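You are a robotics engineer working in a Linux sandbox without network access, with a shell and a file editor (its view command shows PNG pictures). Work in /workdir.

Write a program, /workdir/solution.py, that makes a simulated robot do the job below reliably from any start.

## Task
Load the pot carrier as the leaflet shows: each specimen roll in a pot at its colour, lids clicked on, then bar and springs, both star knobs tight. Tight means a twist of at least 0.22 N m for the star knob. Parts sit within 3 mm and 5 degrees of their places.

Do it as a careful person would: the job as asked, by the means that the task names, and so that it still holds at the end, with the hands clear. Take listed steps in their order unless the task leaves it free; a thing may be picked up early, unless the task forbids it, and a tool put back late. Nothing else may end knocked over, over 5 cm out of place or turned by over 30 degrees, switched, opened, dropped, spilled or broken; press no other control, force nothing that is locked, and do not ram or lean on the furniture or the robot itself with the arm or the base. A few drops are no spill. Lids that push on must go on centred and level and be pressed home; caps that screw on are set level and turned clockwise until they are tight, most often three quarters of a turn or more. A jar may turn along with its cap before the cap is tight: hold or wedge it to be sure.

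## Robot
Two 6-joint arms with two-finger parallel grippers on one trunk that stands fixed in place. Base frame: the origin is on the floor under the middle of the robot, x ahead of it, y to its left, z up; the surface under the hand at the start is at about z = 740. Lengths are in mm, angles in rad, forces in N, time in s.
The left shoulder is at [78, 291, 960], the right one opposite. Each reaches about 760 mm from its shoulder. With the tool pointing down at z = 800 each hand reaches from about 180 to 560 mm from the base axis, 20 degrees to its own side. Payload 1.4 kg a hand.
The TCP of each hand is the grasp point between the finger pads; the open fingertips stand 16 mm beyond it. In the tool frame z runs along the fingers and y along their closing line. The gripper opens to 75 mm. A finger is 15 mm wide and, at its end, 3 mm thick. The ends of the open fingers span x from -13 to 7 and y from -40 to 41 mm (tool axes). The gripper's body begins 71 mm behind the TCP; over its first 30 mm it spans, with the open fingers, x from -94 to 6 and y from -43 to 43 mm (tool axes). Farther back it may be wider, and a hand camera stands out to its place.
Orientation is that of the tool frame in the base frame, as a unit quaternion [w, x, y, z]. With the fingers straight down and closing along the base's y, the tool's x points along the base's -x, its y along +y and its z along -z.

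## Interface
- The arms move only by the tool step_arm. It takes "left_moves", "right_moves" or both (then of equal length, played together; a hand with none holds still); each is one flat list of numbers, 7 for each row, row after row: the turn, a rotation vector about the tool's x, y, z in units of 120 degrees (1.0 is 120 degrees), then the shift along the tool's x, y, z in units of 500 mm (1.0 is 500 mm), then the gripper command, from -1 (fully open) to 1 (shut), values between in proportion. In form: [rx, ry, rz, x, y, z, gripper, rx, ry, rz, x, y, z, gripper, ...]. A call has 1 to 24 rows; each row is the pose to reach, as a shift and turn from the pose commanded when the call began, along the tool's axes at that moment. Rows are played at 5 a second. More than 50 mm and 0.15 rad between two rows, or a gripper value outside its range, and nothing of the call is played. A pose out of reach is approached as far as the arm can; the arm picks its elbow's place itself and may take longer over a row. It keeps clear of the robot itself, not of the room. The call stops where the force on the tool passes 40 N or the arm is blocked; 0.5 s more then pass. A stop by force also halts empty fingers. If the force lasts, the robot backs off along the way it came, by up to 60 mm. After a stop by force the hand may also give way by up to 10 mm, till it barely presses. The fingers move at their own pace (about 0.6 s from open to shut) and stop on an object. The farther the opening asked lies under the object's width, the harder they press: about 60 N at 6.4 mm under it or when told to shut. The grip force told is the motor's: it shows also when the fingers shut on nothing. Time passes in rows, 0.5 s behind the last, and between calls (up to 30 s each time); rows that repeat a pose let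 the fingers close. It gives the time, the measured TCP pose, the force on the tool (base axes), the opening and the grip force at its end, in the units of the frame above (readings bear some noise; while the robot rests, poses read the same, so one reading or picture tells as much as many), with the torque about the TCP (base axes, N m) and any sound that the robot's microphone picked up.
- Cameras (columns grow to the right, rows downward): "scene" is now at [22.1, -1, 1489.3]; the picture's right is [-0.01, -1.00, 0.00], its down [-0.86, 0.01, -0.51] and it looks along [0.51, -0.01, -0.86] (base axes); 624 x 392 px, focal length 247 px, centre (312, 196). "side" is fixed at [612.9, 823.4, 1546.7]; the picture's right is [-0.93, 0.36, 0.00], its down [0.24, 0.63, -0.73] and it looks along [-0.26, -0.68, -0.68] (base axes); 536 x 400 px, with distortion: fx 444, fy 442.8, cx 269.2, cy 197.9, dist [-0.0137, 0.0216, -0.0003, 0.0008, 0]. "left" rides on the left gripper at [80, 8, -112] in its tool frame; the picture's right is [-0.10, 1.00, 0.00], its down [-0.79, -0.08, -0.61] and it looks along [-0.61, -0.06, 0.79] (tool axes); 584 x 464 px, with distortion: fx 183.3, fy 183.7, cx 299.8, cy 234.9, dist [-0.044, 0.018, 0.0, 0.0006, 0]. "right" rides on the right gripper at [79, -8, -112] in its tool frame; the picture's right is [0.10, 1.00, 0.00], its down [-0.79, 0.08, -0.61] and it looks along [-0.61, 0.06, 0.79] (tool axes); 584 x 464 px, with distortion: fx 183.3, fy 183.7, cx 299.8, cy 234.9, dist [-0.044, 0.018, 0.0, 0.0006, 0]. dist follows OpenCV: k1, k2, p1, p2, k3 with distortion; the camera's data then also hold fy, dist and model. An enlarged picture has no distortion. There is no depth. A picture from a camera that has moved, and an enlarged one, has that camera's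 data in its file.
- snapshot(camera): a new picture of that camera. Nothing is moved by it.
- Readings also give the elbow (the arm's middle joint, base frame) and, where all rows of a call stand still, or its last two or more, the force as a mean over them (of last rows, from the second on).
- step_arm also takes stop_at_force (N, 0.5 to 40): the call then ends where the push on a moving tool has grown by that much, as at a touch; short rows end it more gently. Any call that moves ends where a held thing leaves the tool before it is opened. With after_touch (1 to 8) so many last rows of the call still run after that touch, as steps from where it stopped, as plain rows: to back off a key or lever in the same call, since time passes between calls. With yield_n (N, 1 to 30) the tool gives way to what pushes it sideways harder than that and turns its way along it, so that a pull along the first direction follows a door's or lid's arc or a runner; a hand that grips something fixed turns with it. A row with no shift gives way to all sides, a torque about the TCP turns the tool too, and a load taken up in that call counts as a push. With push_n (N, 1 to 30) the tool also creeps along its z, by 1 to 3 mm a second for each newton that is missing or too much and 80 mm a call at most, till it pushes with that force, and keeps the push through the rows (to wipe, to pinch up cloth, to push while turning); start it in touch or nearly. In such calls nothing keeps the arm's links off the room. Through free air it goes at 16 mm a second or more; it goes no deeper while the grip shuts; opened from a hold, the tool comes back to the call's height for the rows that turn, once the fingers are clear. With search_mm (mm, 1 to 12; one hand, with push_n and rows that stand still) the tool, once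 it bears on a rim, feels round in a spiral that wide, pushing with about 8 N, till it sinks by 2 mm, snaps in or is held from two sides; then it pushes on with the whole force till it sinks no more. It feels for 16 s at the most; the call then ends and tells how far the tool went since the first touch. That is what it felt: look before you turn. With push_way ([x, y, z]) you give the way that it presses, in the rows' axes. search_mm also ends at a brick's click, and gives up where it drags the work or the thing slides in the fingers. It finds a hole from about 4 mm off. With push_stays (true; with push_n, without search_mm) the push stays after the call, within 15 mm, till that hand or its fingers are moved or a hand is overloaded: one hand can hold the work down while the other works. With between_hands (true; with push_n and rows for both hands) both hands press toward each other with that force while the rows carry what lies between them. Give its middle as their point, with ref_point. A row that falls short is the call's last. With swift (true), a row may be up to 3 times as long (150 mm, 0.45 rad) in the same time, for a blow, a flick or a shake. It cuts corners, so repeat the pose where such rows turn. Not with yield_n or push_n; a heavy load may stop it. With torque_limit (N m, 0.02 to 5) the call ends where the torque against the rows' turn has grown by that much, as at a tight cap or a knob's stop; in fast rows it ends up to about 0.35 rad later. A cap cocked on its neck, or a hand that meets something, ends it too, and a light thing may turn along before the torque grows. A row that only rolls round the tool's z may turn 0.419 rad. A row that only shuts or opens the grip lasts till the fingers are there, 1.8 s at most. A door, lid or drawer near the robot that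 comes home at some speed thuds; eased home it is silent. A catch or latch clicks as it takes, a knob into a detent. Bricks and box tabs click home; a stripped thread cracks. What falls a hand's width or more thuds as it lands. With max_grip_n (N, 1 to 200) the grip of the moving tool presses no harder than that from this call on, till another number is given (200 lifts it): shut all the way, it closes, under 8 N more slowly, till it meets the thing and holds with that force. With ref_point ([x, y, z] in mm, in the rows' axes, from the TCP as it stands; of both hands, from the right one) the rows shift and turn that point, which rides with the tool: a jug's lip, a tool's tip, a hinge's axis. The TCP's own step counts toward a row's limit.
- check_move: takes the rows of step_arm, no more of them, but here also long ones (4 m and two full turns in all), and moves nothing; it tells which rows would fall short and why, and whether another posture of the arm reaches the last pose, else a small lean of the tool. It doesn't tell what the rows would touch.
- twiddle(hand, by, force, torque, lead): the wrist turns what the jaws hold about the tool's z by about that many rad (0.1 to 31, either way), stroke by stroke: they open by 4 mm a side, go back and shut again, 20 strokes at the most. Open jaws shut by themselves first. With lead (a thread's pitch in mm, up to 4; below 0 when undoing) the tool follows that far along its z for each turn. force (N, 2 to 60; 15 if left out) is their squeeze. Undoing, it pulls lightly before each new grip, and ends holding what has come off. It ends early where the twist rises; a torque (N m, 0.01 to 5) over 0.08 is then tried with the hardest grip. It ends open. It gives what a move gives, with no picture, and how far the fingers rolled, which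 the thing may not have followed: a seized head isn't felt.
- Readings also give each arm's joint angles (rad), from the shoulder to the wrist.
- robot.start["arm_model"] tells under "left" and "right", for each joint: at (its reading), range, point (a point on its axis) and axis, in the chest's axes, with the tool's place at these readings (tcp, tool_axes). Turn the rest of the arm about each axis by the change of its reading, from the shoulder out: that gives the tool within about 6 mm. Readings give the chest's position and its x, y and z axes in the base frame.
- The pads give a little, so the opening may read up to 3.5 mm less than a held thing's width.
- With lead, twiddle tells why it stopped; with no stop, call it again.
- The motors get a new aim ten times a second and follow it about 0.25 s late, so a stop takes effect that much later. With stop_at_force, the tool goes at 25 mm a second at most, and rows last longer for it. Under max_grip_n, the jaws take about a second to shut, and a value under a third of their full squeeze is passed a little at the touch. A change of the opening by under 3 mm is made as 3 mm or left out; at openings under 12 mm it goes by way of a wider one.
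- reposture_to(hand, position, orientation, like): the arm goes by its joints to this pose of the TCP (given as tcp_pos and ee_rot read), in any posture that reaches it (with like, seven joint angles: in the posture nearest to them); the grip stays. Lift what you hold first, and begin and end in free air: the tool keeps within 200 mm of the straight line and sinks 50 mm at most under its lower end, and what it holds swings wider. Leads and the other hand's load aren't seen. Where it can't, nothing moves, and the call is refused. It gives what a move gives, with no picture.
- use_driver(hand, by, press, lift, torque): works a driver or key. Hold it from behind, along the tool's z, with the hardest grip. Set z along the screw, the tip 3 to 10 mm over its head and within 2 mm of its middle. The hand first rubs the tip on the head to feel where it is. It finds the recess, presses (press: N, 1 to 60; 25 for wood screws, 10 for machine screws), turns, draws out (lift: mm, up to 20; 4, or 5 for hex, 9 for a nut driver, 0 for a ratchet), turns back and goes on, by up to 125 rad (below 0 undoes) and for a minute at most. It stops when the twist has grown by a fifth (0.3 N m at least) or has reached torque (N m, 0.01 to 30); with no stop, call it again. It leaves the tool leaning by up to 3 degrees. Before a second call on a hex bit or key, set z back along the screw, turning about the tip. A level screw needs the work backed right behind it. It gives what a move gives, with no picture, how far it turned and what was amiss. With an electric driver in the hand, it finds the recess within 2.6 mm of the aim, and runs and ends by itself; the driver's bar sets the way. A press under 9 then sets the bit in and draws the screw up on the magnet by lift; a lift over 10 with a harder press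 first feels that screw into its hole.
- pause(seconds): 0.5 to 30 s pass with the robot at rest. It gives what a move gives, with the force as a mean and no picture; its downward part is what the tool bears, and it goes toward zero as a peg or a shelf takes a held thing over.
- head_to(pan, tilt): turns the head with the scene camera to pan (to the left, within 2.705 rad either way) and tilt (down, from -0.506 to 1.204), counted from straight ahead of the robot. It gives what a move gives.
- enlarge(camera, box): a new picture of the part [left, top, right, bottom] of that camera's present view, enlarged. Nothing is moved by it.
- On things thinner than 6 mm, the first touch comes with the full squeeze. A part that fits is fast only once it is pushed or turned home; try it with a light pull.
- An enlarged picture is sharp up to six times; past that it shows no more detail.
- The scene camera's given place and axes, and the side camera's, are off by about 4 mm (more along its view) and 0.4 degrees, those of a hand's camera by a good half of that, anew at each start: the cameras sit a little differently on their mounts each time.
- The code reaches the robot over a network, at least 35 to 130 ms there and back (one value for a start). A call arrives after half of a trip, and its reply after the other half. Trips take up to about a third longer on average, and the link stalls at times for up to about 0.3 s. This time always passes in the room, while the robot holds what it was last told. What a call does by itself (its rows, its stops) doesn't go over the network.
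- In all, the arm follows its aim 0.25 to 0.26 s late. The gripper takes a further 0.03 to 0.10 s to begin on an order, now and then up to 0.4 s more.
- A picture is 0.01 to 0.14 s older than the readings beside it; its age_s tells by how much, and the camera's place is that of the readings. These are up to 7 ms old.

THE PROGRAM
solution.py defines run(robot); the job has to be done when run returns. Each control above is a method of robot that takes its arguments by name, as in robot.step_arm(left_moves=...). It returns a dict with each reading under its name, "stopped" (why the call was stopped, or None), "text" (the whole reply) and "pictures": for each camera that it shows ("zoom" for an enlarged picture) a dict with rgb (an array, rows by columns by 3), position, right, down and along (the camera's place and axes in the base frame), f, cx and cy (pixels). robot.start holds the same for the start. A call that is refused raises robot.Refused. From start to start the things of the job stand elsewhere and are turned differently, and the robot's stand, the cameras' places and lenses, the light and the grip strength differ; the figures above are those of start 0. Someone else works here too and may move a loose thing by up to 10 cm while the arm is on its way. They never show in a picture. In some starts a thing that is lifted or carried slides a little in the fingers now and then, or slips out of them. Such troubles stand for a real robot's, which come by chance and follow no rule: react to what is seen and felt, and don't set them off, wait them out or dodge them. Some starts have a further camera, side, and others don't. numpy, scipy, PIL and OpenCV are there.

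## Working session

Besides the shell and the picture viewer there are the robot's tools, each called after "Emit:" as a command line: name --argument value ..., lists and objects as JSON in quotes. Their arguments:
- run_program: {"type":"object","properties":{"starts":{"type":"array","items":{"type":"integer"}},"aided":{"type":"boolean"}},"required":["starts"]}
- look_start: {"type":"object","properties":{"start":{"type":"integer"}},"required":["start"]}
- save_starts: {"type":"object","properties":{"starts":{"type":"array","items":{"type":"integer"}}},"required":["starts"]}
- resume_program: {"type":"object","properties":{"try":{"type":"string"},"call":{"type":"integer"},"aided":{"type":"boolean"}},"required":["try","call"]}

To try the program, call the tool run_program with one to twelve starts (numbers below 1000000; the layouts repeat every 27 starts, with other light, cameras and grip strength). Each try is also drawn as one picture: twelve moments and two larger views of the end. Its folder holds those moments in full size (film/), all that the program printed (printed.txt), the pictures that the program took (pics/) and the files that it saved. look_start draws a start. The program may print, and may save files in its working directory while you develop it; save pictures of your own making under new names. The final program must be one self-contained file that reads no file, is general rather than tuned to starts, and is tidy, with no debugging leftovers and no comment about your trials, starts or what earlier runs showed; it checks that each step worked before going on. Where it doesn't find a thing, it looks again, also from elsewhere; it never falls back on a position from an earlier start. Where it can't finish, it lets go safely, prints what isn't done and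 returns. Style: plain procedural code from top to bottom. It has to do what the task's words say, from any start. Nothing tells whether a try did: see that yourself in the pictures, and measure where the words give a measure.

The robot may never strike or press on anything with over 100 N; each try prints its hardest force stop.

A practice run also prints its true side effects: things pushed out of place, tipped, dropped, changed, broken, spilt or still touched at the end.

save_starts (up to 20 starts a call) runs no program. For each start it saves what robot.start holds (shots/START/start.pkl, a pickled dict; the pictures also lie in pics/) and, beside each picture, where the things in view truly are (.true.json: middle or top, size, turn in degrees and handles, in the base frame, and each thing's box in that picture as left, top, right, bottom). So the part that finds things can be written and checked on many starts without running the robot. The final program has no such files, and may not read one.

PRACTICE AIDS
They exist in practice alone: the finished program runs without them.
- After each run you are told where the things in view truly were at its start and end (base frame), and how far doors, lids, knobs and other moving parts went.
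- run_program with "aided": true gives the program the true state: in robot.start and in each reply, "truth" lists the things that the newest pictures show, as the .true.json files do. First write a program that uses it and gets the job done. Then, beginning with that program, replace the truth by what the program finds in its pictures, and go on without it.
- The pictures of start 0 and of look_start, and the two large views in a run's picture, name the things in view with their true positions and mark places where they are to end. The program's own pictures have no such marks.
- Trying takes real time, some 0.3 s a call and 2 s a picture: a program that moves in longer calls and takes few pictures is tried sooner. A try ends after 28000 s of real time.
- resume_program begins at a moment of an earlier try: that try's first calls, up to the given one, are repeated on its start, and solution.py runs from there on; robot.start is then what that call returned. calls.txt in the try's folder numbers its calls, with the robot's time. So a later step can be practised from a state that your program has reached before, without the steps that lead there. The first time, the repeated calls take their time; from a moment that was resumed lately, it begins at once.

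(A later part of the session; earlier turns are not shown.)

```bash
cd /workdir && cat src/d_search.py src/e_plan.py
```

```text
# ----------------------------------------------------------------------------
# Searching the bench for parts whose place is not known
# ----------------------------------------------------------------------------

CELL = 3.0
BENCH = np.stack(np.meshgrid(np.arange(0, 1050, CELL), np.arange(-810, 930, CELL), indexing="ij"), -1)
SPOT = {"pot": (20, 79), "lid": (27, 10), "roll": (17, 35), "spring": (9, 10), "knob": (17, 20)}  # radius, height
FILL = {"pot": 0.55, "lid": 0.3, "roll": 0.15, "spring": 0.1, "knob": 0.5}  # least strength of the channel inside the outline
BENCH_FRONT = -235.0  # nearer to the robot than this, counted from the carrier, the pictures show the floor

room = {}  # heights of the things on the bench that are not parts of the job


def from_above(views, name, height):
    """A channel of these pictures, laid out on the bench's grid at a height over it; NaN where none shows it."""
    cells = np.dstack([BENCH, np.full(BENCH.shape[:2], TABLE + height)])
    total, weight = np.zeros(BENCH.shape[:2]), np.zeros(BENCH.shape[:2])
    for view in views:
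        local = apply(inverse(camera_frame(view)[0]), cells)
        pixels = to_pixels(view, local)
        sharpness = view["focal"][0] / np.maximum(local[..., 2], 45)
        seen = in_picture(view, pixels) & (local[..., 2] > 45) & (sharpness > 0.2) & (sample_at(robot_mask(view), pixels) == 0)
        total += seen * sharpness**4 * sample_at(channel(view, name), pixels)
        weight += seen * sharpness**4
    return np.where(weight > 0, total / np.maximum(weight, 1e-9), np.nan).astype(np.float32)


def spots(views, name, radius, height, least, near=(0, 0), reach=np.inf):
    """Places within reach of another where a channel shows a patch of about this radius, the clearest first."""
    image = from_above(views, name, height)
    known = np.isfinite(image).astype(np.float32)
    inner, outer = (cv2.GaussianBlur(np.nan_to_num(image), (0, 0), width * radius / CELL)
                    / np.maximum(cv2.GaussianBlur(known, (0, 0), width * radius / CELL), 0.01) for width in (0.55, 1.3))
    strength = (inner - outer) * known
    peaks = (strength > least) & (strength == cv2.dilate(strength, np.ones((5, 5)))) & (np.linalg.norm(BENCH - near[:2], axis=-1) < reach)
    return BENCH[peaks][np.argsort(-strength[peaks])]


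def carrier_guesses(views):
    """Poses and label colours for which three or four coloured patches stand in a row like the labels."""
    patches = [(colour, place) for colour in COLOURS for place in spots(views, colour, 10, PLATE_TOP, 0.03)[:20]]
    guesses = []
    for (_, first), (_, second) in itertools.permutations(patches, 2):
        span, along = np.linalg.norm(second - first), unit(second - first)
        steps = round(span / 72)
        if steps not in (2, 3) or abs(span - 72 * steps) > 9 or along[0] * first[1] - along[1] * first[0] < 0:
            continue
        for start in range(4 - steps):
            slots = (first + second) / 2 + np.outer(np.arange(4) - start - steps / 2, 72 * along)
            nearest = [min((np.linalg.norm(place - slot), colour) for colour, place in patches) for slot in slots]
            colours = [colour if miss < 9 else None for miss, colour in nearest]
            absent = [colour for colour in COLOURS if colour not in colours]
            if len(absent) == colours.count(None) < 2:
                frame = on_bench(slots.mean(0), np.arctan2(along[1], along[0])) @ shift(y=-LABEL_Y)
                guesses.append((len(absent), frame, [colour or absent[0] for colour in colours]))
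    return [guess[1:] for guess in sorted(guesses, key=lambda guess: guess[0])[:12]]


def bar_guesses(views):
    """The poses at which a red strip as long as the bar stands out most."""
    image = np.nan_to_num(from_above(views, "red", 10))
    offsets = np.stack(np.meshgrid(*[np.arange(-68, 69) * CELL] * 2, indexing="ij"), -1)
    best = []
    for yaw in np.radians(np.arange(-180, 0, 2)):
        along, across = np.abs(offsets @ turn(2, yaw)[:2, :2]).transpose(2, 0, 1)
        inside, around = (along < 182) & (across < 14), (along < 200) & (across < 30)
        kernel = (inside / inside.sum() - 0.7 * (around & ~inside) / (around & ~inside).sum()).astype(np.float32)
        strength = cv2.filter2D(np.minimum(image, 0.35), -1, kernel, borderType=cv2.BORDER_CONSTANT)
        best.append((strength.max(), on_bench(BENCH.reshape(-1, 2)[strength.argmax()], yaw)))
    return [(frame, ()) for _, frame in sorted(best, key=lambda entry: -entry[0])[:2]]


def slide_to_fit(view, name):
    """Slide a part over the bench to where its first outline fits a picture best; returns that fit's score and pose."""
    for line in visible_outlines(view, [name])[:1]:
        if len(line["depth"]) > 0.5 * line["total"]:
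            slope = line["slopes"].mean(0)[:2].T
            move, score = best_move(view, line, slope @ slope.T * 6.0**2)
            inside = (line["pixels"] + line["pixels"].mean(0)) / 2 + move
            score *= min(1.0, 0.55 + 0.5 * len(line["depth"]) / line["total"])
            score *= min(1.0, np.median(sample_at(channel(view, line["shape"]["channel"]), inside)) / FILL[things[name]["kind"]]) if line["shape"]["sign"] else 1
            return score, shift(*np.linalg.solve(slope, move)) @ where(name)
    return 0.0, where(name)


def best_views(views, place):
    """The two pictures that show a place largest and are not hidden there."""
    ranked = []
    for number, view in enumerate(views):
        local = apply(inverse(camera_frame(view)[0]), [place])
        pixels, sharpness = to_pixels(view, local), view["focal"][0] / max(local[0, 2], 45)
        if local[0, 2] > 45 and in_picture(view, pixels).all() and sample_at(robot_mask(view), pixels)[0] == 0:
            ranked.append((sharpness * (1 if in_picture(view, pixels, 35 * sharpness).all() else 0.5), number))
    return [views[number] for _, number in sorted(ranked, reverse=True)[:2]]


def part_guesses(views, name, near, spread, tilts):
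    """For each tilt, the poses at which a round part's outline fits best, with a liking for those near a place."""
    kind, guesses = things[name]["kind"], []
    for tilt in tilts:
        scored, patch = [], SPOT[kind] if tilt == 0 else (SIZE[kind][0] * 1.3, SIZE[kind][0])
        for place in spots(views, things[name]["shapes"][0]["channel"], *patch, 0.03, near, 1.7 * spread)[:40 if tilt == 0 else 8]:
            for view, yaw in itertools.product(best_views(views, [*place, TABLE + 20]), np.radians(range(0, 360, 15) if tilt % 180 else [0])):
                put(name, None, resting(kind, place, yaw, tilt), np.zeros(6))
                if stands_free(name):
                    score, frame = slide_to_fit(view, name)
                    scored.append((score - 0.4 * max(np.linalg.norm(place - near[:2]) / spread - 1, 0) - 0.25 * in_clutter(place), frame))
        scored.sort(key=lambda entry: -entry[0])
        if DEBUG: VERBOSE and log('  guesses', name, tilt, [(round(float(s), 2), f[:2, 3].round().tolist()) for s, f in scored[:8]])
        guesses += [(frame, things[name]["colours"]) for score, frame in scored[:4] if score > 0.45]
    return guesses


def try_guess(views, name):
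    """Fit a part to the pictures; returns the share of its main outline that is found, and the evidence of all its outlines."""
    unsettle(name, 5, 0.1 * (where(name)[2, 2] < 0.9))
    shares = np.array([fit_view(view, [name])[name] for view in views])
    evidence = sum((line["good"].sum() - 0.4 * len(line["good"])) / line["total"] for view in views for line in view["lines"])
    return shares.prod(1).sum() / max(shares[:, 0].sum(), 0.6), evidence


def search(views, name, kind, colours=(), near=None):
    """Look for a part in these pictures; it joins the known things if it is found. Near a given place it may have fallen over."""
    add_thing(name, kind, np.eye(4), colours)
    if kind not in SPOT:
        guesses = carrier_guesses(views) if kind == "carrier" else bar_guesses(views)
    elif near is None:
        guesses = part_guesses(views, name, where("carrier")[:3, 3], 480, [0])
    else:
        guesses = part_guesses(views, name, near, 220, TILTS[kind])
    before, fits = (belief["mean"].copy(), belief["cov"].copy()), []
    for frame, labels in guesses:
        add_thing(name, kind, frame, labels)
        share, evidence = try_guess(views, name)
        if DEBUG: VERBOSE and log('  share', name, round(share, 2), round(evidence, 2), where(name)[:3, 3], where(name)[:3, 2])
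        if share > {"roll": 0.55, "carrier": 0.87}.get(kind, 0.7) and stands_free(name):
            if near is None:
                return True
            fits.append((evidence + 0.2 * (frame[2, 2] > 0.9), things[name], belief["mean"], belief["cov"]))
        belief["mean"], belief["cov"] = before[0].copy(), before[1].copy()
    if fits:
        _, things[name], belief["mean"], belief["cov"] = max(fits, key=lambda fit: fit[0])
    else:
        del things[name]
    return bool(fits)


def stands_free(name):
    """Whether a part is within the arms' range and does not stand inside another."""
    kind = things[name]["kind"]
    place = where(name)[:3, 3] if kind == "carrier" else middle_of(name)
    return (min(np.linalg.norm((place - shoulder(hand))[:2]) for hand in SIDE) < 820
            and all(solid_distance(solid, apply(inverse(where(other)), place)) > 0.4 * SIZE[kind][0]
                    for other in things if other != name for solid in things[other]["solids"]))


def in_clutter(place):
    """Whether a place was taken by something foreign when all the parts were last accounted for."""
    return "foreign" in room and room["foreign"][tuple(((place - BENCH[0, 0]) / CELL).astype(int))] > 0


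def map_clutter(views):
    """Heights that anything other than the job's parts can have, from where the bench does not look plain; NaN where unseen."""
    image = from_above(views, "busy", 0)
    eye, own = camera_frame(views[0])[0][:3, 3], np.zeros(image.shape, np.uint8)
    for name in things:
        for solid in things[name]["solids"]:
            corners = apply(where(name), corners_of(solid, 9))
            shadow = eye[:2] + (corners[:, :2] - eye[:2]) * (eye[2] - TABLE) / np.maximum(eye[2] - corners[:, 2:], 20)
            cv2.fillConvexPoly(own, cv2.convexHull(((shadow - BENCH[0, 0]) / CELL)[:, ::-1].round().astype(np.int32)), 1)
    depth = (BENCH - where("carrier")[:2, 3]) @ where("carrier")[:2, 1]
    busy = ((np.nan_to_num(image) > 0.33) & (own == 0) & (depth > BENCH_FRONT)).astype(np.uint8)
    _, labels, stats, _ = cv2.connectedComponentsWithStats(busy)
    solid = ((stats[:, cv2.CC_STAT_AREA] > 30)[labels] & (busy > 0)).astype(np.uint8)
    solid = cv2.morphologyEx(solid, cv2.MORPH_CLOSE, cv2.getStructuringElement(cv2.MORPH_ELLIPSE, (25, 25)))
    solid = cv2.morphologyEx(solid, cv2.MORPH_OPEN, np.ones((4, 4)))
    heights, standing = np.zeros(image.shape), solid > 0
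    for height in range(10, int(min(251, eye[2] - TABLE - 30)), 10):
        heights[standing] = height
        shadow = eye[:2] + (BENCH - eye[:2]) * (eye[2] - TABLE) / (eye[2] - TABLE - height)
        standing &= sample_at(solid, ((shadow - BENCH[0, 0]) / CELL)[..., ::-1]) > 0
    return np.where(np.isfinite(image), heights, np.nan)
# ----------------------------------------------------------------------------
# Planning: which hand takes a part how, and by which way it travels
# ----------------------------------------------------------------------------

MARGINS = (2, 4.5, 8, 14)  # clearances (mm) that are told apart
CROWDING = (np.inf, 3.0, 1.0, 0.3, 12.0)  # price of coming nearer than each; the last is for touching clutter
STRAIGHT = -np.arctan2(LINKS[2, 0], LINKS[2, 2])  # elbow angle of the stretched arm
PAD = 10.0  # parts are held this far beyond the TCP
BACK_OFF = 42.0  # the open hand comes and goes by this much along its fingers
GRIP = {  # height of the pads on the part, opening of the hand, squeeze (N), mass (kg)
    "pot": (62.0, 60.0, 45, 0.16), "roll": (55.0, 46.0, 15, 0.005), "lid": (10.5, 67.0, 30, 0.02),
    "spring": (12.0, 32.0, 15, 0.008), "knob": (18.5, 50.0, 50, 0.015), "bar": (10.0, 40.0, 60, 0.38),
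}
ROBOT_BODY = [((-200, -420, 0), (135, 420, 130)), (60, 300, 62, 0, 240), (60, -300, 62, 0, 240)]


def note_clutter(heights):
    fine = cv2.resize(heights, None, fx=CELL, fy=CELL, interpolation=cv2.INTER_NEAREST)
    room["clutter"] = np.array([np.zeros_like(fine)] + [cv2.dilate(fine, np.ones((2 * int(margin) + 5,) * 2, np.uint8))
                                                        for margin in MARGINS[1:]] + [cv2.dilate(fine, np.ones((5, 5), np.uint8))])


def relief(*without):
    """Height maps (1 mm cells) of all that stands on the bench, one for each margin."""
    maps = room["clutter"].copy()
    solids = [(shift(z=TABLE), solid) for solid in ROBOT_BODY]
    solids += [(where(name), solid) for name in things if name not in without and things[name]["parent"] not in SIDE
               for solid in things[name]["solids"]]
    for layer, margin in zip(maps, MARGINS):
        drawn = np.zeros_like(layer)
        for corners in sorted((apply(frame, corners_of(solid, margin)) for frame, solid in solids), key=lambda c: c[:, 2].max()):
            hull = cv2.convexHull((8 * (corners[:, :2] - BENCH[0, 0]))[:, ::-1].round().astype(np.int32))
            cv2.fillConvexPoly(drawn, hull, int(np.clip(round(corners[:, 2].max() - TABLE), 0, 255)), shift=3)
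        np.maximum(layer, drawn, out=layer)
    return maps


def skin(low, high, spacing):
    """Points on the faces of a box."""
    points = block(*[np.linspace(a, b, int(np.ceil((b - a) / spacing)) + 1) for a, b in zip(low, high)])
    return points[np.any(np.isclose(points, low) | np.isclose(points, high), 1)]


def hand_points(hand, opening):
    """Points on the fingers, and on the body, wrist and camera of a hand, in its tool frame."""
    finger = []
    for z in (16, 11, 6, 0, -7, -14, -22, -30, -38, -46, -52, -62):
        low, high, thick = (np.interp(-z, -FINGER[:, 0], FINGER[:, column]) for column in (1, 2, 3))
        ring = skin((low, 0, z - 1), (high, thick, z + 1), 7 if z > -25 else 11)
        finger.append(ring[np.isclose(ring[:, 2], z + 1) & (np.isclose(ring[:, 0], low) | np.isclose(ring[:, 0], high)
                                                            | np.isclose(ring[:, 1], 0) | np.isclose(ring[:, 1], thick))] - UP)
    finger = np.vstack(finger) + [0, opening / 2, 0]
    lens = np.array([89, 9 * SIDE[hand], -127])
    wrist = np.vstack([circle(radius, z, -44, count=14) for radius, z in ((33, -100), (33, -120), (50, -140), (55, -166), (45, -195))])
    stalk = np.vstack([skin(place - 9, place + 9, 18) for place in np.linspace([-5, 0, -135], lens, 6)])
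    body = np.vstack([skin((-96, -45, -88), (8, 45, -60), 14), skin(lens - 19, lens + 19, 10), stalk, wrist])
    return np.vstack([finger, finger * [1, -1, 1], body])


def held_points(hand):
    """Points on the underside of whatever a hand holds, in its tool frame."""
    points = [np.zeros((0, 3))]
    for name, thing in things.items():
        if thing["parent"] == hand and thing["kind"] in SIZE:
            radius = SIZE[thing["kind"]][0]
            under = (skin((-182, -14, 0), (182, 14, 0), 7) if thing["kind"] == "bar"
                     else np.vstack([circle(r, 0, count=int(r) + 1) for r in np.arange(radius, 0, -7)]))
            points.append(apply(inverse(where(hand)) @ where(name), under))
    return np.vstack(points)


def crowding(maps, tools, points):
    """For each tool pose, the price of how near these points on the tool come to other things."""
    tools, price = np.asarray(tools, np.float32), np.zeros(len(tools))
    placed = points.astype(np.float32) @ tools[:, :3, :3].transpose(0, 2, 1) + tools[:, None, :3, 3]
    rows, columns = (np.clip(placed[..., axis] - BENCH[0, 0, axis] + 0.5, 0, maps.shape[axis + 1] - 1).astype(np.int32) for axis in (0, 1))
    cells = rows * maps.shape[2] + columns
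    for layer, charge in zip(maps, CROWDING):
        hit = np.any(layer.ravel()[cells] > np.minimum(placed[..., 2] - TABLE, 255), 1)
        price[hit] = np.maximum(price[hit], charge)
    return price


def strain(hand, tool):
    """Price of a tool pose for the arm: it rises towards the joint stops and the stretched arm."""
    q = joints_for(hand, tool)
    spare = -1 if q is None else joint_room(q - value((hand, "offset")))
    if spare < 0.04 or q[2] < STRAIGHT + 0.16:
        return np.inf
    return 4 * max(0.3 - spare, 0) + 5 * max(STRAIGHT + 0.65 - q[2], 0)


def pinch(point, yaw, lean, cant=0.0):
    """The tool pose that has this point between its pads."""
    return hand_pose(point, yaw, lean, cant) @ shift(z=-PAD)


def grip_prices(hand, maps, tools, opening, rise):
    """Price of coming to each of these poses along the fingers and of leaving it upwards (or the reverse)."""
    ways = np.array([[tool, tool @ shift(z=-BACK_OFF / 3), tool @ shift(z=-BACK_OFF / 1.5), tool @ shift(z=-BACK_OFF),
                      shift(z=rise / 2) @ tool, shift(z=rise) @ tool] for tool in tools])
    price = np.array([strain(hand, way[0]) for way in ways], float)
    for index in np.flatnonzero(np.isfinite(price)):
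        price[index] = max(price[index], strain(hand, ways[index, 3]), strain(hand, ways[index, 5]))
    points = hand_points(hand, opening)
    for stage in range(ways.shape[1]):
        alive = np.flatnonzero(np.isfinite(price))
        if len(alive):
            price[alive] += crowding(maps, ways[alive, stage], points) * (0.5 if stage == 0 else 0.15)
    return price


def grips_at(maps, kind, point, rise, hands=tuple(SIDE), leans=range(0, 80, 5)):
    """For each hand and lean (degrees) that can hold a round part here, the least price and the yaw for it."""
    options = {}
    offsets = np.radians(np.arange(-108, 109, 12))
    for hand in hands:
        yaws = bearing(hand, point) + offsets
        for lean in leans:
            tools = [pinch(point, yaw, np.radians(lean)) for yaw in yaws]
            price = grip_prices(hand, maps, tools, GRIP[kind][1], rise) + 0.25 * offsets**2 + 0.8 * np.radians(lean) ** 2
            if np.isfinite(price.min()):
                options[hand, lean] = price.min(), yaws[price.argmin()]
    return options


def best_carry(taking, leaving):
    """The cheapest (price, hand, lean, yaw for taking) that suits both ends of a carry."""
    both = [(price + leaving[key][0], *key, yaw) for key, (price, yaw) in taking.items() if key in leaving]
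    return min(both, default=(np.inf, None, None, None))


def free_places(maps, radius):
    """Places among the parts with room for one more, the roomiest first."""
    taken = (maps[1:].max(0)[::4, ::4] > 0).astype(np.uint8)
    space = 4 * cv2.distanceTransform(1 - taken, cv2.DIST_L2, 5)
    places = apply(where("carrier"), block(range(-390, 391, 30), range(-210, 61, 30), [0]))
    cells = np.clip((places[:, :2] - BENCH[0, 0]) / 4, 0, np.array(space.shape) - 1).astype(int)
    return [place for place, free in zip(places, space[cells[:, 0], cells[:, 1]]) if free > radius + 22]


def plan_carry(name, goal, rise):
    """How to take a round part towards its goal: hand, lean, yaw, and a place to set it down on the way (or None)."""
    kind, maps = things[name]["kind"], relief(name)
    grip, start = GRIP[kind][0] * UP, where(name)[:3, 3]
    taking, leaving = grips_at(maps, kind, start + grip, 12), grips_at(maps, kind, goal + grip, rise)
    best = (*best_carry(taking, leaving), None)
    if taking and leaving and best[0] > min(taking.values())[0] + min(leaving.values())[0] + 4:
        first, second = min(taking, key=taking.get)[0], min(leaving, key=leaving.get)[0]
        handy = lambda place: sum((np.linalg.norm((place - shoulder(hand))[:2]) - 420) ** 2 for hand in (first, second))
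        tried = []
        for place in sorted(free_places(maps, SIZE[kind][0]), key=handy):
            if len(tried) < 5 and all(np.linalg.norm(place - other) > 55 for other in tried):
                tried.append(place)
                between = grips_at(maps, kind, place + grip, 12, {first, second})
                there = best_carry(taking, between)
                best = min(best, (there[0] + best_carry(between, leaving)[0] + 2, *there[1:], place), key=lambda plan: plan[0])
    return best


def lifted(hand, tool, rise, back=0.0):
    """Joint angles for a tool pose raised, and drawn in towards the shoulder by at least this much, to stay in reach."""
    inward = unit((shoulder(hand) - tool[:3, 3])[:2])
    for distance in np.arange(back, 260, 10):
        moved = shift(*(distance * inward), rise) @ tool
        if np.isfinite(strain(hand, moved)):
            return joints_for(hand, moved)
    return None


def between(first, second, step):
    """Joint angles on the straight way from first to second, about step mm apart at the hand."""
    count = int(np.ceil(np.linalg.norm((second - first) * [520, 480, 400, 280, 250, 200]) / step)) + 1
    return np.linspace(first, second, count + 1)[1:]


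def plan_way(hand, start, goal, opening):
    """The corners, in joint angles, of a low way between two poses that keeps the hand and its load clear."""
    maps, points = relief(), np.vstack([hand_points(hand, opening), held_points(hand)])
    ends = [tool_pose(hand, q) for q in (start, goal)]
    best = np.inf, None
    for back, level in itertools.product((0, 70, 140), np.arange(min(end[2, 3] for end in ends), 1140, 18)):
        corners = [q if level <= end[2, 3] and not back else lifted(hand, end, max(level - end[2, 3], 0), back)
                   for q, end in zip((start, goal), ends)]
        if any(corner is None for corner in corners):
            continue
        corners = [start, *corners, goal]
        price = level / 2000 + back / 500
        for number in (1, 0, 2):
            if price < best[0]:
                way = np.array([tool_pose(hand, q) for q in between(corners[number], corners[number + 1], 9)])
                from_ends = np.min([np.linalg.norm(way[:, :3, 3] - end[:3, 3], axis=1) for end in ends], 0)
                charge = np.minimum(crowding(maps, way, points), 100) * np.clip(from_ends / 30, 0.02, 1)
                price += charge.max() * (4 if number == 1 else 1)
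        best = min(best, (price, corners), key=lambda way: way[0])
    return best


def touch_options(maps, point, hands=tuple(SIDE)):
    """Prices, hands and tool poses for putting the shut fingertips on a point from above."""
    options, corners = [], block((-7, 6), (-3, 3), [16.5])
    for hand in hands:
        tools = []
        for tilt, roll in itertools.product(np.radians(np.arange(0, 66, 4)), np.radians([0, -45, 45, -80, 80])):
            rotation = turn(2, bearing(hand, point)) @ turn(1, -tilt) @ POINT_DOWN @ turn(2, roll)
            share = np.exp(-2 * (corners - corners.mean(0)) @ rotation[2])
            tools.append(pose(rotation, point - rotation @ (share @ corners / share.sum())))
        prices = grip_prices(hand, maps, [shift(z=3) @ tool for tool in tools], 0, 20)
        options += [(price, hand, tool) for price, tool in zip(prices, tools) if np.isfinite(price)]
    return options


def plan_drag(name):
    """How to draw a lid to where it can be taken: the hand, its pose on the lid, and the shift; None if there is no way."""
    maps, start = relief(name), where(name)[:3, 3]
    hand = min(SIDE, key=lambda hand: np.linalg.norm(start - shoulder(hand)))
    inward = np.r_[unit((shoulder(hand) - start)[:2]), 0]
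    touches = touch_options(maps, start + 10 * inward + SIZE["lid"][1] * UP, [hand])
    rim, fingers, best = circle(SIZE["lid"][0], 1), hand_points(hand, 0), (np.inf, None)
    for angle, length in itertools.product(np.radians([0, 25, -25, 50, -50, 75, -75]), (40, 70, 100, 130)):
        way = np.outer(np.linspace(0.2, 1, 5), length * turn(2, angle) @ inward)
        price = 0.3 * abs(angle) + length / 200 + crowding(maps, [shift(*(start + step)) for step in way], rim).max()
        if touches and price < best[0]:
            moving = [touch + crowding(maps, [shift(*step) @ tool for step in way], fingers).max() + strain(hand, shift(*way[-1]) @ tool)
                      for touch, _, tool in touches]
            taking = grips_at(maps, "lid", start + way[-1] + GRIP["lid"][0] * UP, 12, [hand], range(10, 46, 5))
            price += min(moving) + min(taking.values(), default=(np.inf,))[0]
            best = min(best, (price, (hand, touches[np.argmin(moving)][2], way[-1])), key=lambda plan: plan[0])
    if DEBUG: log('   drag plan', best[0], best[1] and best[1][2])
    return best[1]


def bar_grip(flip, lean):
    """The tool pose for taking the lying bar; its far finger keeps to the middle of the gap before the carrier."""
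    frame = where("bar")
    frame = frame if frame[:3, 0] @ where("carrier")[:3, 0] > 0 else frame @ pose(turn(2, np.pi))
    gap = solid_distance(things["carrier"]["solids"][-1], apply(inverse(where("carrier")), frame[:3, 3])) - SIZE["bar"][0]
    aside = max(GRIP["bar"][1] / 2 - SIZE["bar"][0] - max(gap - 3, 3) / 2, 0)
    return frame @ pinch([0, -aside, GRIP["bar"][0]], flip, lean)


def over_posts(height, cant, flip):
    """A pose of the bar on the posts' line, its top rolled towards the robot."""
    return where("carrier") @ shift(z=height) @ pose(turn(0, cant) @ turn(2, flip))


def plan_bar():
    """The hand, the way round and the lean by which the bar gets over the posts with the least cant."""
    lying, bare, best = relief(), relief("bar"), (np.inf, None)
    for layer, margin in zip(lying, MARGINS):
        layer[layer <= PLATE_TOP + margin + 1] = 0
    cants = np.radians(np.arange(0, 13))
    for hand, flip, lean in itertools.product(SIDE, (0, np.pi), np.radians(np.arange(-28, 45, 4))):
        grip = pinch(GRIP["bar"][0] * UP, 0, lean)
        taking = grip_prices(hand, lying, [bar_grip(flip, lean)], GRIP["bar"][1], 12)[0]
        leaving = grip_prices(hand, bare, [over_posts(BAR_SEAT, cant, flip) @ grip for cant in cants], GRIP["bar"][1], POST_TOP + 4 - BAR_SEAT)
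        price = taking + leaving + 30 * cants + 2 * lean**2
        best = min(best, (price.min(), (hand, flip, lean, cants[price.argmin()])), key=lambda plan: plan[0])
    if DEBUG: log('bar plan', round(best[0], 2), best[1] and (best[1][0], np.degrees(best[1][1:])))
    require(best[1], "the bar is out of reach")
    return best[1]


def easy_run(prices, limit):
    """The first and the last index of the run of prices under a limit that holds the lowest."""
    first = last = prices.argmin()
    while first > 0 and prices[first - 1] < limit:
        first -= 1
    while last < len(prices) - 1 and prices[last + 1] < limit:
        last += 1
    return first, last


def plan_strokes(name):
    """The hand and the lean that can turn a knob on its post farthest, and the least and the greatest yaw."""
    maps, point, plans = relief(name), where(name)[:3, 3] + GRIP["knob"][0] * UP, []
    for hand, lean in itertools.product(SIDE, np.radians(np.arange(0, 66, 5))):
        yaws = bearing(hand, point) + np.radians(np.arange(-108, 109, 9))
        prices = grip_prices(hand, maps, [pinch(point, yaw, lean) for yaw in yaws], GRIP["knob"][1], 8)
        if np.isfinite(prices.min()):
            first, last = easy_run(prices, max(prices.min() + 0.7, 1.2))
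            plans.append((prices.min() + lean - (yaws[last] - yaws[first]), hand, lean, yaws[first], yaws[last]))
    require(plans, f"the {name} is out of reach")
    if DEBUG: log('stroke plan', round(min(plans)[0], 2), min(plans)[1], np.degrees(min(plans)[2:]))
    return min(plans)[1:]
```

```bash
cd /workdir && cat src/f_motion.py src/g_survey.py
```

```text
# ----------------------------------------------------------------------------
# Moving and looking
# ----------------------------------------------------------------------------

LAG = np.radians([0.18, 0.3, 0.25, 0.2, 0.15, 0.12]) + BACKLASH  # friction holds each joint this far behind its aim
STIFFNESS = np.array([80, 80, 80, 10, 10, 10.0])  # N m per rad
WRIST_TORQUE = 0.85  # N m; a wrist joint that has to hold much more counts as blocked
WIDEST = 75.0
HEAD_TILT = 0.97

link = {}  # the robot, the last reply with readings, and the number of snaps heard


def read_joints(reply, hand):
    angles, side = reply[hand + "_joint angles"], SIDE[hand]
    q = np.array([-side * angles[0], angles[1], angles[3] - np.pi / 2, angles[4] - np.pi / 2,
                  side * (angles[5] - np.pi / 2), side * angles[6]])
    finer = solve_joints(hand, pose(forward(hand, q)[:3, :3], reply[hand + "_tcp_pos"]))
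    return q if finer is None else finer


def take_in(reply):
    link["reply"] = reply
    link["snaps"] += any(line.startswith("heard") and ("snap" in line or "click" in line) for line in reply["text"].splitlines())
    for hand in SIDE:
        q = read_joints(reply, hand)
        if np.abs(q - arms[hand]["read"]).max() > 0.0008:
            note_joints(hand, q)
        arms[hand]["opening"] = reply[hand + "_gripper_width"]
    return reply


def connect(robot):
    link.update(robot=robot, reply=robot.start, snaps=0)
    for hand in SIDE:
        q, opening = read_joints(robot.start, hand), robot.start[hand + "_gripper_width"]
        arms[hand] = {"read": q, "q": q, "goal": q, "aim": forward(hand, q), "sag": np.zeros(6), "way": np.zeros(6),
                      "opening": opening, "asked": WIDEST, "load": 0.0}
        HAND_CAMERA[hand] = inverse(forward(hand, q)) @ make_view(hand, robot.start["pictures"][hand])["pose"]
    start_belief()


def motor_angles(hand, q):
    """The angles that the motors have to read for the joints to stand truly at q."""
    return q - joint_errors(hand, q)[0] - value((hand, "play"))


def joints_now(hand):
    return arms[hand]["q"] + joint_errors(hand, arms[hand]["q"])[0] + value((hand, "play"))


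def poses_between(first, second, step, angle=0.12):
    """Poses on the straight way from first to second, at most step mm and this angle apart."""
    twist, way = vector_of(first[:3, :3].T @ second[:3, :3]), second[:3, 3] - first[:3, 3]
    count = max(1, int(np.ceil(max(np.linalg.norm(way) / step, np.linalg.norm(twist) / angle))))
    return [pose(second[:3, :3] @ rotation_of(-left * twist), second[:3, 3] - left * way) for left in np.arange(count)[::-1] / count]


def send(hand, aims, **options):
    """Play commanded tool poses; returns the last reply."""
    arm = arms[hand]
    aims = [step for first, second in zip([arm["aim"], *aims], aims) for step in poses_between(first, second, 45, 0.14)]
    for first in range(0, len(aims), 24):
        steps = [inverse(arm["aim"]) @ aim for aim in aims[first:first + 24]]
        rows = [[*vector_of(step[:3, :3]) / np.radians(120), *step[:3, 3] / 500, 1 - 2 * arm["asked"] / WIDEST] for step in steps]
        reply = take_in(link["robot"].step_arm(**{hand + "_moves": np.ravel(rows).tolist()}, **options))
        arm["aim"] = aims[first:first + 24][-1]
        if DEBUG: trace(hand, len(rows), options, reply)
        if reply["stopped"]:
            arm.update(aim=forward(hand, arm["read"]), goal=arm["q"], sag=np.zeros(6), way=np.zeros(6))
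            break
    return reply


def levers(hand, q):
    """Joint torques per unit of force (N) and of torque (N m) that the pads exert."""
    tool, points, axes = chain(hand, q)
    return np.hstack([np.cross(axes, apply(tool, [0, 0, PAD]) - points) / 1000, axes])


def give(hand, q, push):
    """How far the aims must lie beyond the joints to bear the load and push down, aslant if the wrist is too weak."""
    per_newton = levers(hand, q)[:, :3]
    slant = np.zeros(2)
    if push * np.abs(per_newton[3:5, 2]).max() > WRIST_TORQUE:
        slant = np.linalg.lstsq(per_newton[3:5, :2], per_newton[3:5, 2])[0] * (push - WRIST_TORQUE / np.abs(per_newton[3:5, 2]).max())
    return per_newton @ [*slant, 9.81 * arms[hand]["load"] - push] / STIFFNESS


def drive(hand, path, free=True, push=0.0):
    """Take the motors through these angles, pushing down with a force; in free air their sag is learnt anew."""
    arm, aims, last = arms[hand], [], arms[hand]["q"] if free else arms[hand]["goal"]
    for goal in path:
        arm["way"] = np.clip(arm["way"] + 4 * (goal - last) / LAG, -1, 1)
        aims.append(forward(hand, goal + arm["sag"] + LAG * arm["way"] + give(hand, goal, push)))
        last = goal
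    arm["goal"] = last
    reply = send(hand, [*aims, aims[-1]])
    behind = [goal - arm["read"] for goal in path if abs(goal[0] - arm["read"][0]) > 0.012]
    if free and behind and not reply["stopped"]:
        arm["q"] = arm["read"] + BACKLASH * np.sign(behind[-1])
    if free:
        arm["sag"] = arm["sag"] + 0.7 * np.clip(arm["goal"] - arm["q"], -0.06, 0.06)
    return reply


def glide(hand, corners, step=28):
    """Go through the air by straight stretches in joint angles, easing in and out of each."""
    path, corners = [], [joints_now(hand), *corners]
    for first, second in zip(corners, corners[1:]):
        if np.abs(second - first).max() > 0.01:
            shares = np.linspace(0, 1, len(between(first, second, step)) + 3)[1:]
            path += [motor_angles(hand, first + (second - first) * (share - 0.1 * np.sin(2 * np.pi * share))) for share in [*shares, 1]]
    require(not (path and drive(hand, path)["stopped"]), f"the {hand} arm was stopped on its way")


def follow(hand, tools, free=True, push=0.0):
    """Take the tool through these poses, as far as it can reach."""
    path = itertools.takewhile(lambda q: joint_room(q) > -0.1, (joints_for(hand, tool) for tool in tools))
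    return drive(hand, [motor_angles(hand, q) for q in path] or [arms[hand]["q"]], free, push)


def slide(hand, tool, step=6, free=True, push=0.0):
    """Move the tool in a straight line to a pose."""
    start = where(hand) if free else tool_pose(hand, arms[hand]["goal"] + joints_now(hand) - arms[hand]["q"])
    return follow(hand, poses_between(start, tool, step, 0.06), free, push)


def miss(hand, tool):
    """How far (mm) the pads are from where they would be at this pose; a turn counts a little."""
    error = inverse(tool @ shift(z=PAD)) @ where(hand) @ shift(z=PAD)
    return np.linalg.norm([*error[:3, 3], *(40 * vector_of(error[:3, :3]))])


def settle(hand, tool, tolerance=0.7):
    """Move to a pose nearby, and correct until the readings agree with it."""
    for attempt in range(7):
        if miss(hand, tool) < tolerance * (1 + 0.12 * attempt):
            break
        slide(hand, tool)
    if DEBUG: log('   settle', attempt, round(miss(hand, tool), 2))


def set_grip(hand, opening, **options):
    arms[hand]["asked"] = opening
    return send(hand, [arms[hand]["aim"]] * (6 if options else 3), **options)


def picture(camera, box=None):
    """A new picture, or an enlarged part of one."""
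    if box is None:
        view = make_view(camera, link["robot"].snapshot(camera=camera)["pictures"][camera])
    else:
        view = make_view(camera, link["robot"].enlarge(camera=camera, box=[float(edge) for edge in box])["pictures"]["zoom"])
    if camera in SIDE:
        q = solve_joints(camera, view["pose"] @ inverse(HAND_CAMERA[camera]))
        if q is not None and np.abs(q - arms[camera]["read"]).max() < 0.02:
            note_joints(camera, q)
    if DEBUG: record(view)
    return view


def box_around(view, points):
    """The part of a picture, shaped like the whole, that shows these places; None if enlarging would gain little."""
    pixels = to_pixels(view, apply(inverse(camera_frame(view)[0]), points))
    low, high = np.clip(pixels.min(0), 0, view["size"]), np.clip(pixels.max(0), 0, view["size"])
    size = view["size"] * max(np.max((high - low) / view["size"]), 1 / 6)
    corner = np.clip((low + high - size) / 2, 0, view["size"] - size)
    return [*corner, *(corner + size)] if size[0] < 0.75 * view["size"][0] else None


def look(hand, places, radius):
    """Fit the known parts to a hand's picture, then to an enlarged one of these places; returns how well each shows."""
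    view = picture(hand)
    support = fit_view(view, list(things))
    if DEBUG: show(view)
    box = box_around(view, np.vstack([circle(radius, 0, count=12) + place for place in places]))
    if box is not None:
        view = picture(hand, box)
        closer = fit_view(view, list(things))
        if DEBUG: show(view)
        support = {name: closer[name] if closer[name][0] > 0.8 * support[name][0] else support[name] for name in support}
    if DEBUG: log('   look', view['number'], {n: tuple(np.round(s, 2).tolist()) for n, s in support.items() if s[0] > .3 and (s[1] < .6 or min(np.linalg.norm(where(n)[:3, 3] - p) for p in places) < 70)})
    return support


def turn_head(pan):
    if np.abs(np.array(link["reply"]["head pan, tilt"]) - [pan, HEAD_TILT]).max() > 0.03:
        take_in(link["robot"].head_to(pan=float(pan), tilt=HEAD_TILT))


def look_from_head(place, radius):
    """Fit the known parts to an enlarged picture of a place from the head; returns it, and how well each part shows."""
    turn_head(np.arctan2(*where("carrier")[1::-1, 3]))
    view = picture("scene", box_around(picture("scene"), circle(radius, 0, count=12) + place))
    support = fit_view(view, list(things))
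    if DEBUG: show(view); log('   head', view['number'], {n: tuple(np.round(s, 2).tolist()) for n, s in support.items() if s[0] > .15 and things[n]['parent'] is not None})
    return view, support


def travel(hand, q):
    """Go to these joint angles by a way that is clear of all that stands on the bench."""
    require(q is not None, f"the {hand} hand cannot get there")
    price, corners = plan_way(hand, joints_now(hand), q, max(arms[hand]["opening"], arms[hand]["asked"]))
    if DEBUG: log('   way', round(price, 2), corners and [forward(hand, c)[:3, 3].round().tolist() for c in corners])
    require(corners, f"the {hand} hand has no clear way")
    glide(hand, corners[1:])
# ----------------------------------------------------------------------------
# Getting to know the bench and the arms
# ----------------------------------------------------------------------------

PARK = np.array([2.1, 0.0, 0.1, -0.1, 0.0, 0.0])
PARTS = {"carrier": ("carrier", ()), "bar": ("bar", ()),
         **{f"{kind} {number + 1}": (kind, ()) for kind, count in (("pot", 4), ("lid", 4), ("spring", 2), ("knob", 2))
            for number in range(count)},
         **{f"{colour} roll": ("roll", (colour,)) for colour in COLOURS}}


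def park(hand):
    """Swing an arm out of the way, and out of the head's view."""
    goal, q = PARK * [SIDE[hand], 1, 1, 1, 1, 1], joints_now(hand)
    if np.abs(goal - q).max() < 0.15:
        return
    if room:
        travel(hand, goal)
    else:
        glide(hand, [lifted(hand, where(hand), max(1010 - where(hand)[2, 3], 0)), np.r_[q[0], goal[1:]], goal])


def scene_views(pan):
    """The head's picture of the bench, and six enlarged parts of it."""
    turn_head(pan)
    whole = picture("scene")
    return [whole] + [picture("scene", np.tile(whole["size"], 2) * [left, top, left + 0.32, top + 0.32])
                      for left in (0.065, 0.34, 0.615) for top in (0.18, 0.435)]


def shows(support, least=0.55):
    """Whether a part was found where it is believed to be, or was too much hidden to tell."""
    return support[0] < 0.25 or support[1] > least


def survey():
    """Find every part that is not yet known, or no longer lies where it did; look to both sides if need be."""
    for hand in SIDE:
        park(hand)
    ahead = np.arctan2(*where("carrier")[1::-1, 3]) if "carrier" in things else link["reply"]["head pan, tilt"][0]
    last_seen = {}
    for number, pan in enumerate(ahead + np.array([0, 0.5, -0.5, 1.0, -1.0])):
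        views = scene_views(pan)
        loose = [name for name in things if things[name]["parent"] is None and name != "carrier"]
        if number == 0 and loose:
            for name in loose:
                loosen(name, ON_TABLE * 1.5 + [0, 0, 0, 0, 0, 0.01 * (name == "bar")])
            supports = [fit_view(view, list(things)) for view in views]
            for name in loose:
                shares = np.array([support[name] for support in supports])
                if shares.prod(1).sum() < 0.5 * max(shares[:, 0].sum(), 0.5):
                    last_seen[name] = where(name)[:3, 3]
                    del things[name]
        for name, (kind, colours) in PARTS.items():
            if name not in things and (name == "carrier" or "carrier" in things):
                if not (name in last_seen and search(views, name, kind, colours, last_seen[name])):
                    search(views, name, kind, colours)
                if DEBUG: (VERBOSE or name in last_seen or name not in things) and log('  found', name, name in things and where(name)[:2, 3], last_seen.get(name))
        if number == 0 or not room:
            first_views = views
        if "carrier" in things:
            note_clutter(map_clutter(first_views))
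        if DEBUG: [(fit_view(v, list(things)), show(v)) for v in views[:1]]
        if all(name in things for name in PARTS):
            return
    raise RuntimeError("cannot find: " + ", ".join(name for name in PARTS if name not in things))


def calibrate(hand):
    """Learn an arm's errors and its camera's mount from pictures of the bench and of its own fingertips."""
    middle = where("carrier")[:3, 3]
    ahead, distance = bearing(hand, middle), np.linalg.norm((middle - shoulder(hand))[:2])
    for swing, share, height, yaw, lean in ((0.3, 0.6, 270, -0.7, 0.15), (0, 0.75, 210, 0, 0.35), (-0.1, 0.8, 200, 0.7, 0.3)):
        direction = ahead + swing * SIDE[hand]
        place = shoulder(hand) + turn(2, direction) @ [min(share * distance, 440), 0, TABLE + height - shoulder(hand)[2]]
        travel(hand, lifted(hand, hand_pose(place, direction + yaw * SIDE[hand], lean), 0))
        look(hand, [apply(where("carrier"), [x, -40, 20]) for x in POST_X], 30)
    add_thing("fingertips", "fingertips", np.eye(4), np.zeros(6))
    put("fingertips", hand, np.eye(4), [0.1, 0.1, 0.1, 0, 0, 0])
    view = picture(hand)
    view = picture(hand, box_around(view, apply(where(hand), block((-25, 15), (-50, 50), (0, 20)))))
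    view["mask"] = np.zeros(view["size"][::-1], np.uint8)
    fit_view(view, ["fingertips"])
    if DEBUG: show(view); log('  calibrated', hand, np.degrees(value((hand, 'offset'))), value((hand, 'mount')))
    del things["fingertips"]
    arms[hand]["calibrated"] = True


def use(hand):
    """Make way for a hand, and calibrate it the first time."""
    park("right" if hand == "left" else "left")
    if "calibrated" not in arms[hand]:
        calibrate(hand)
```

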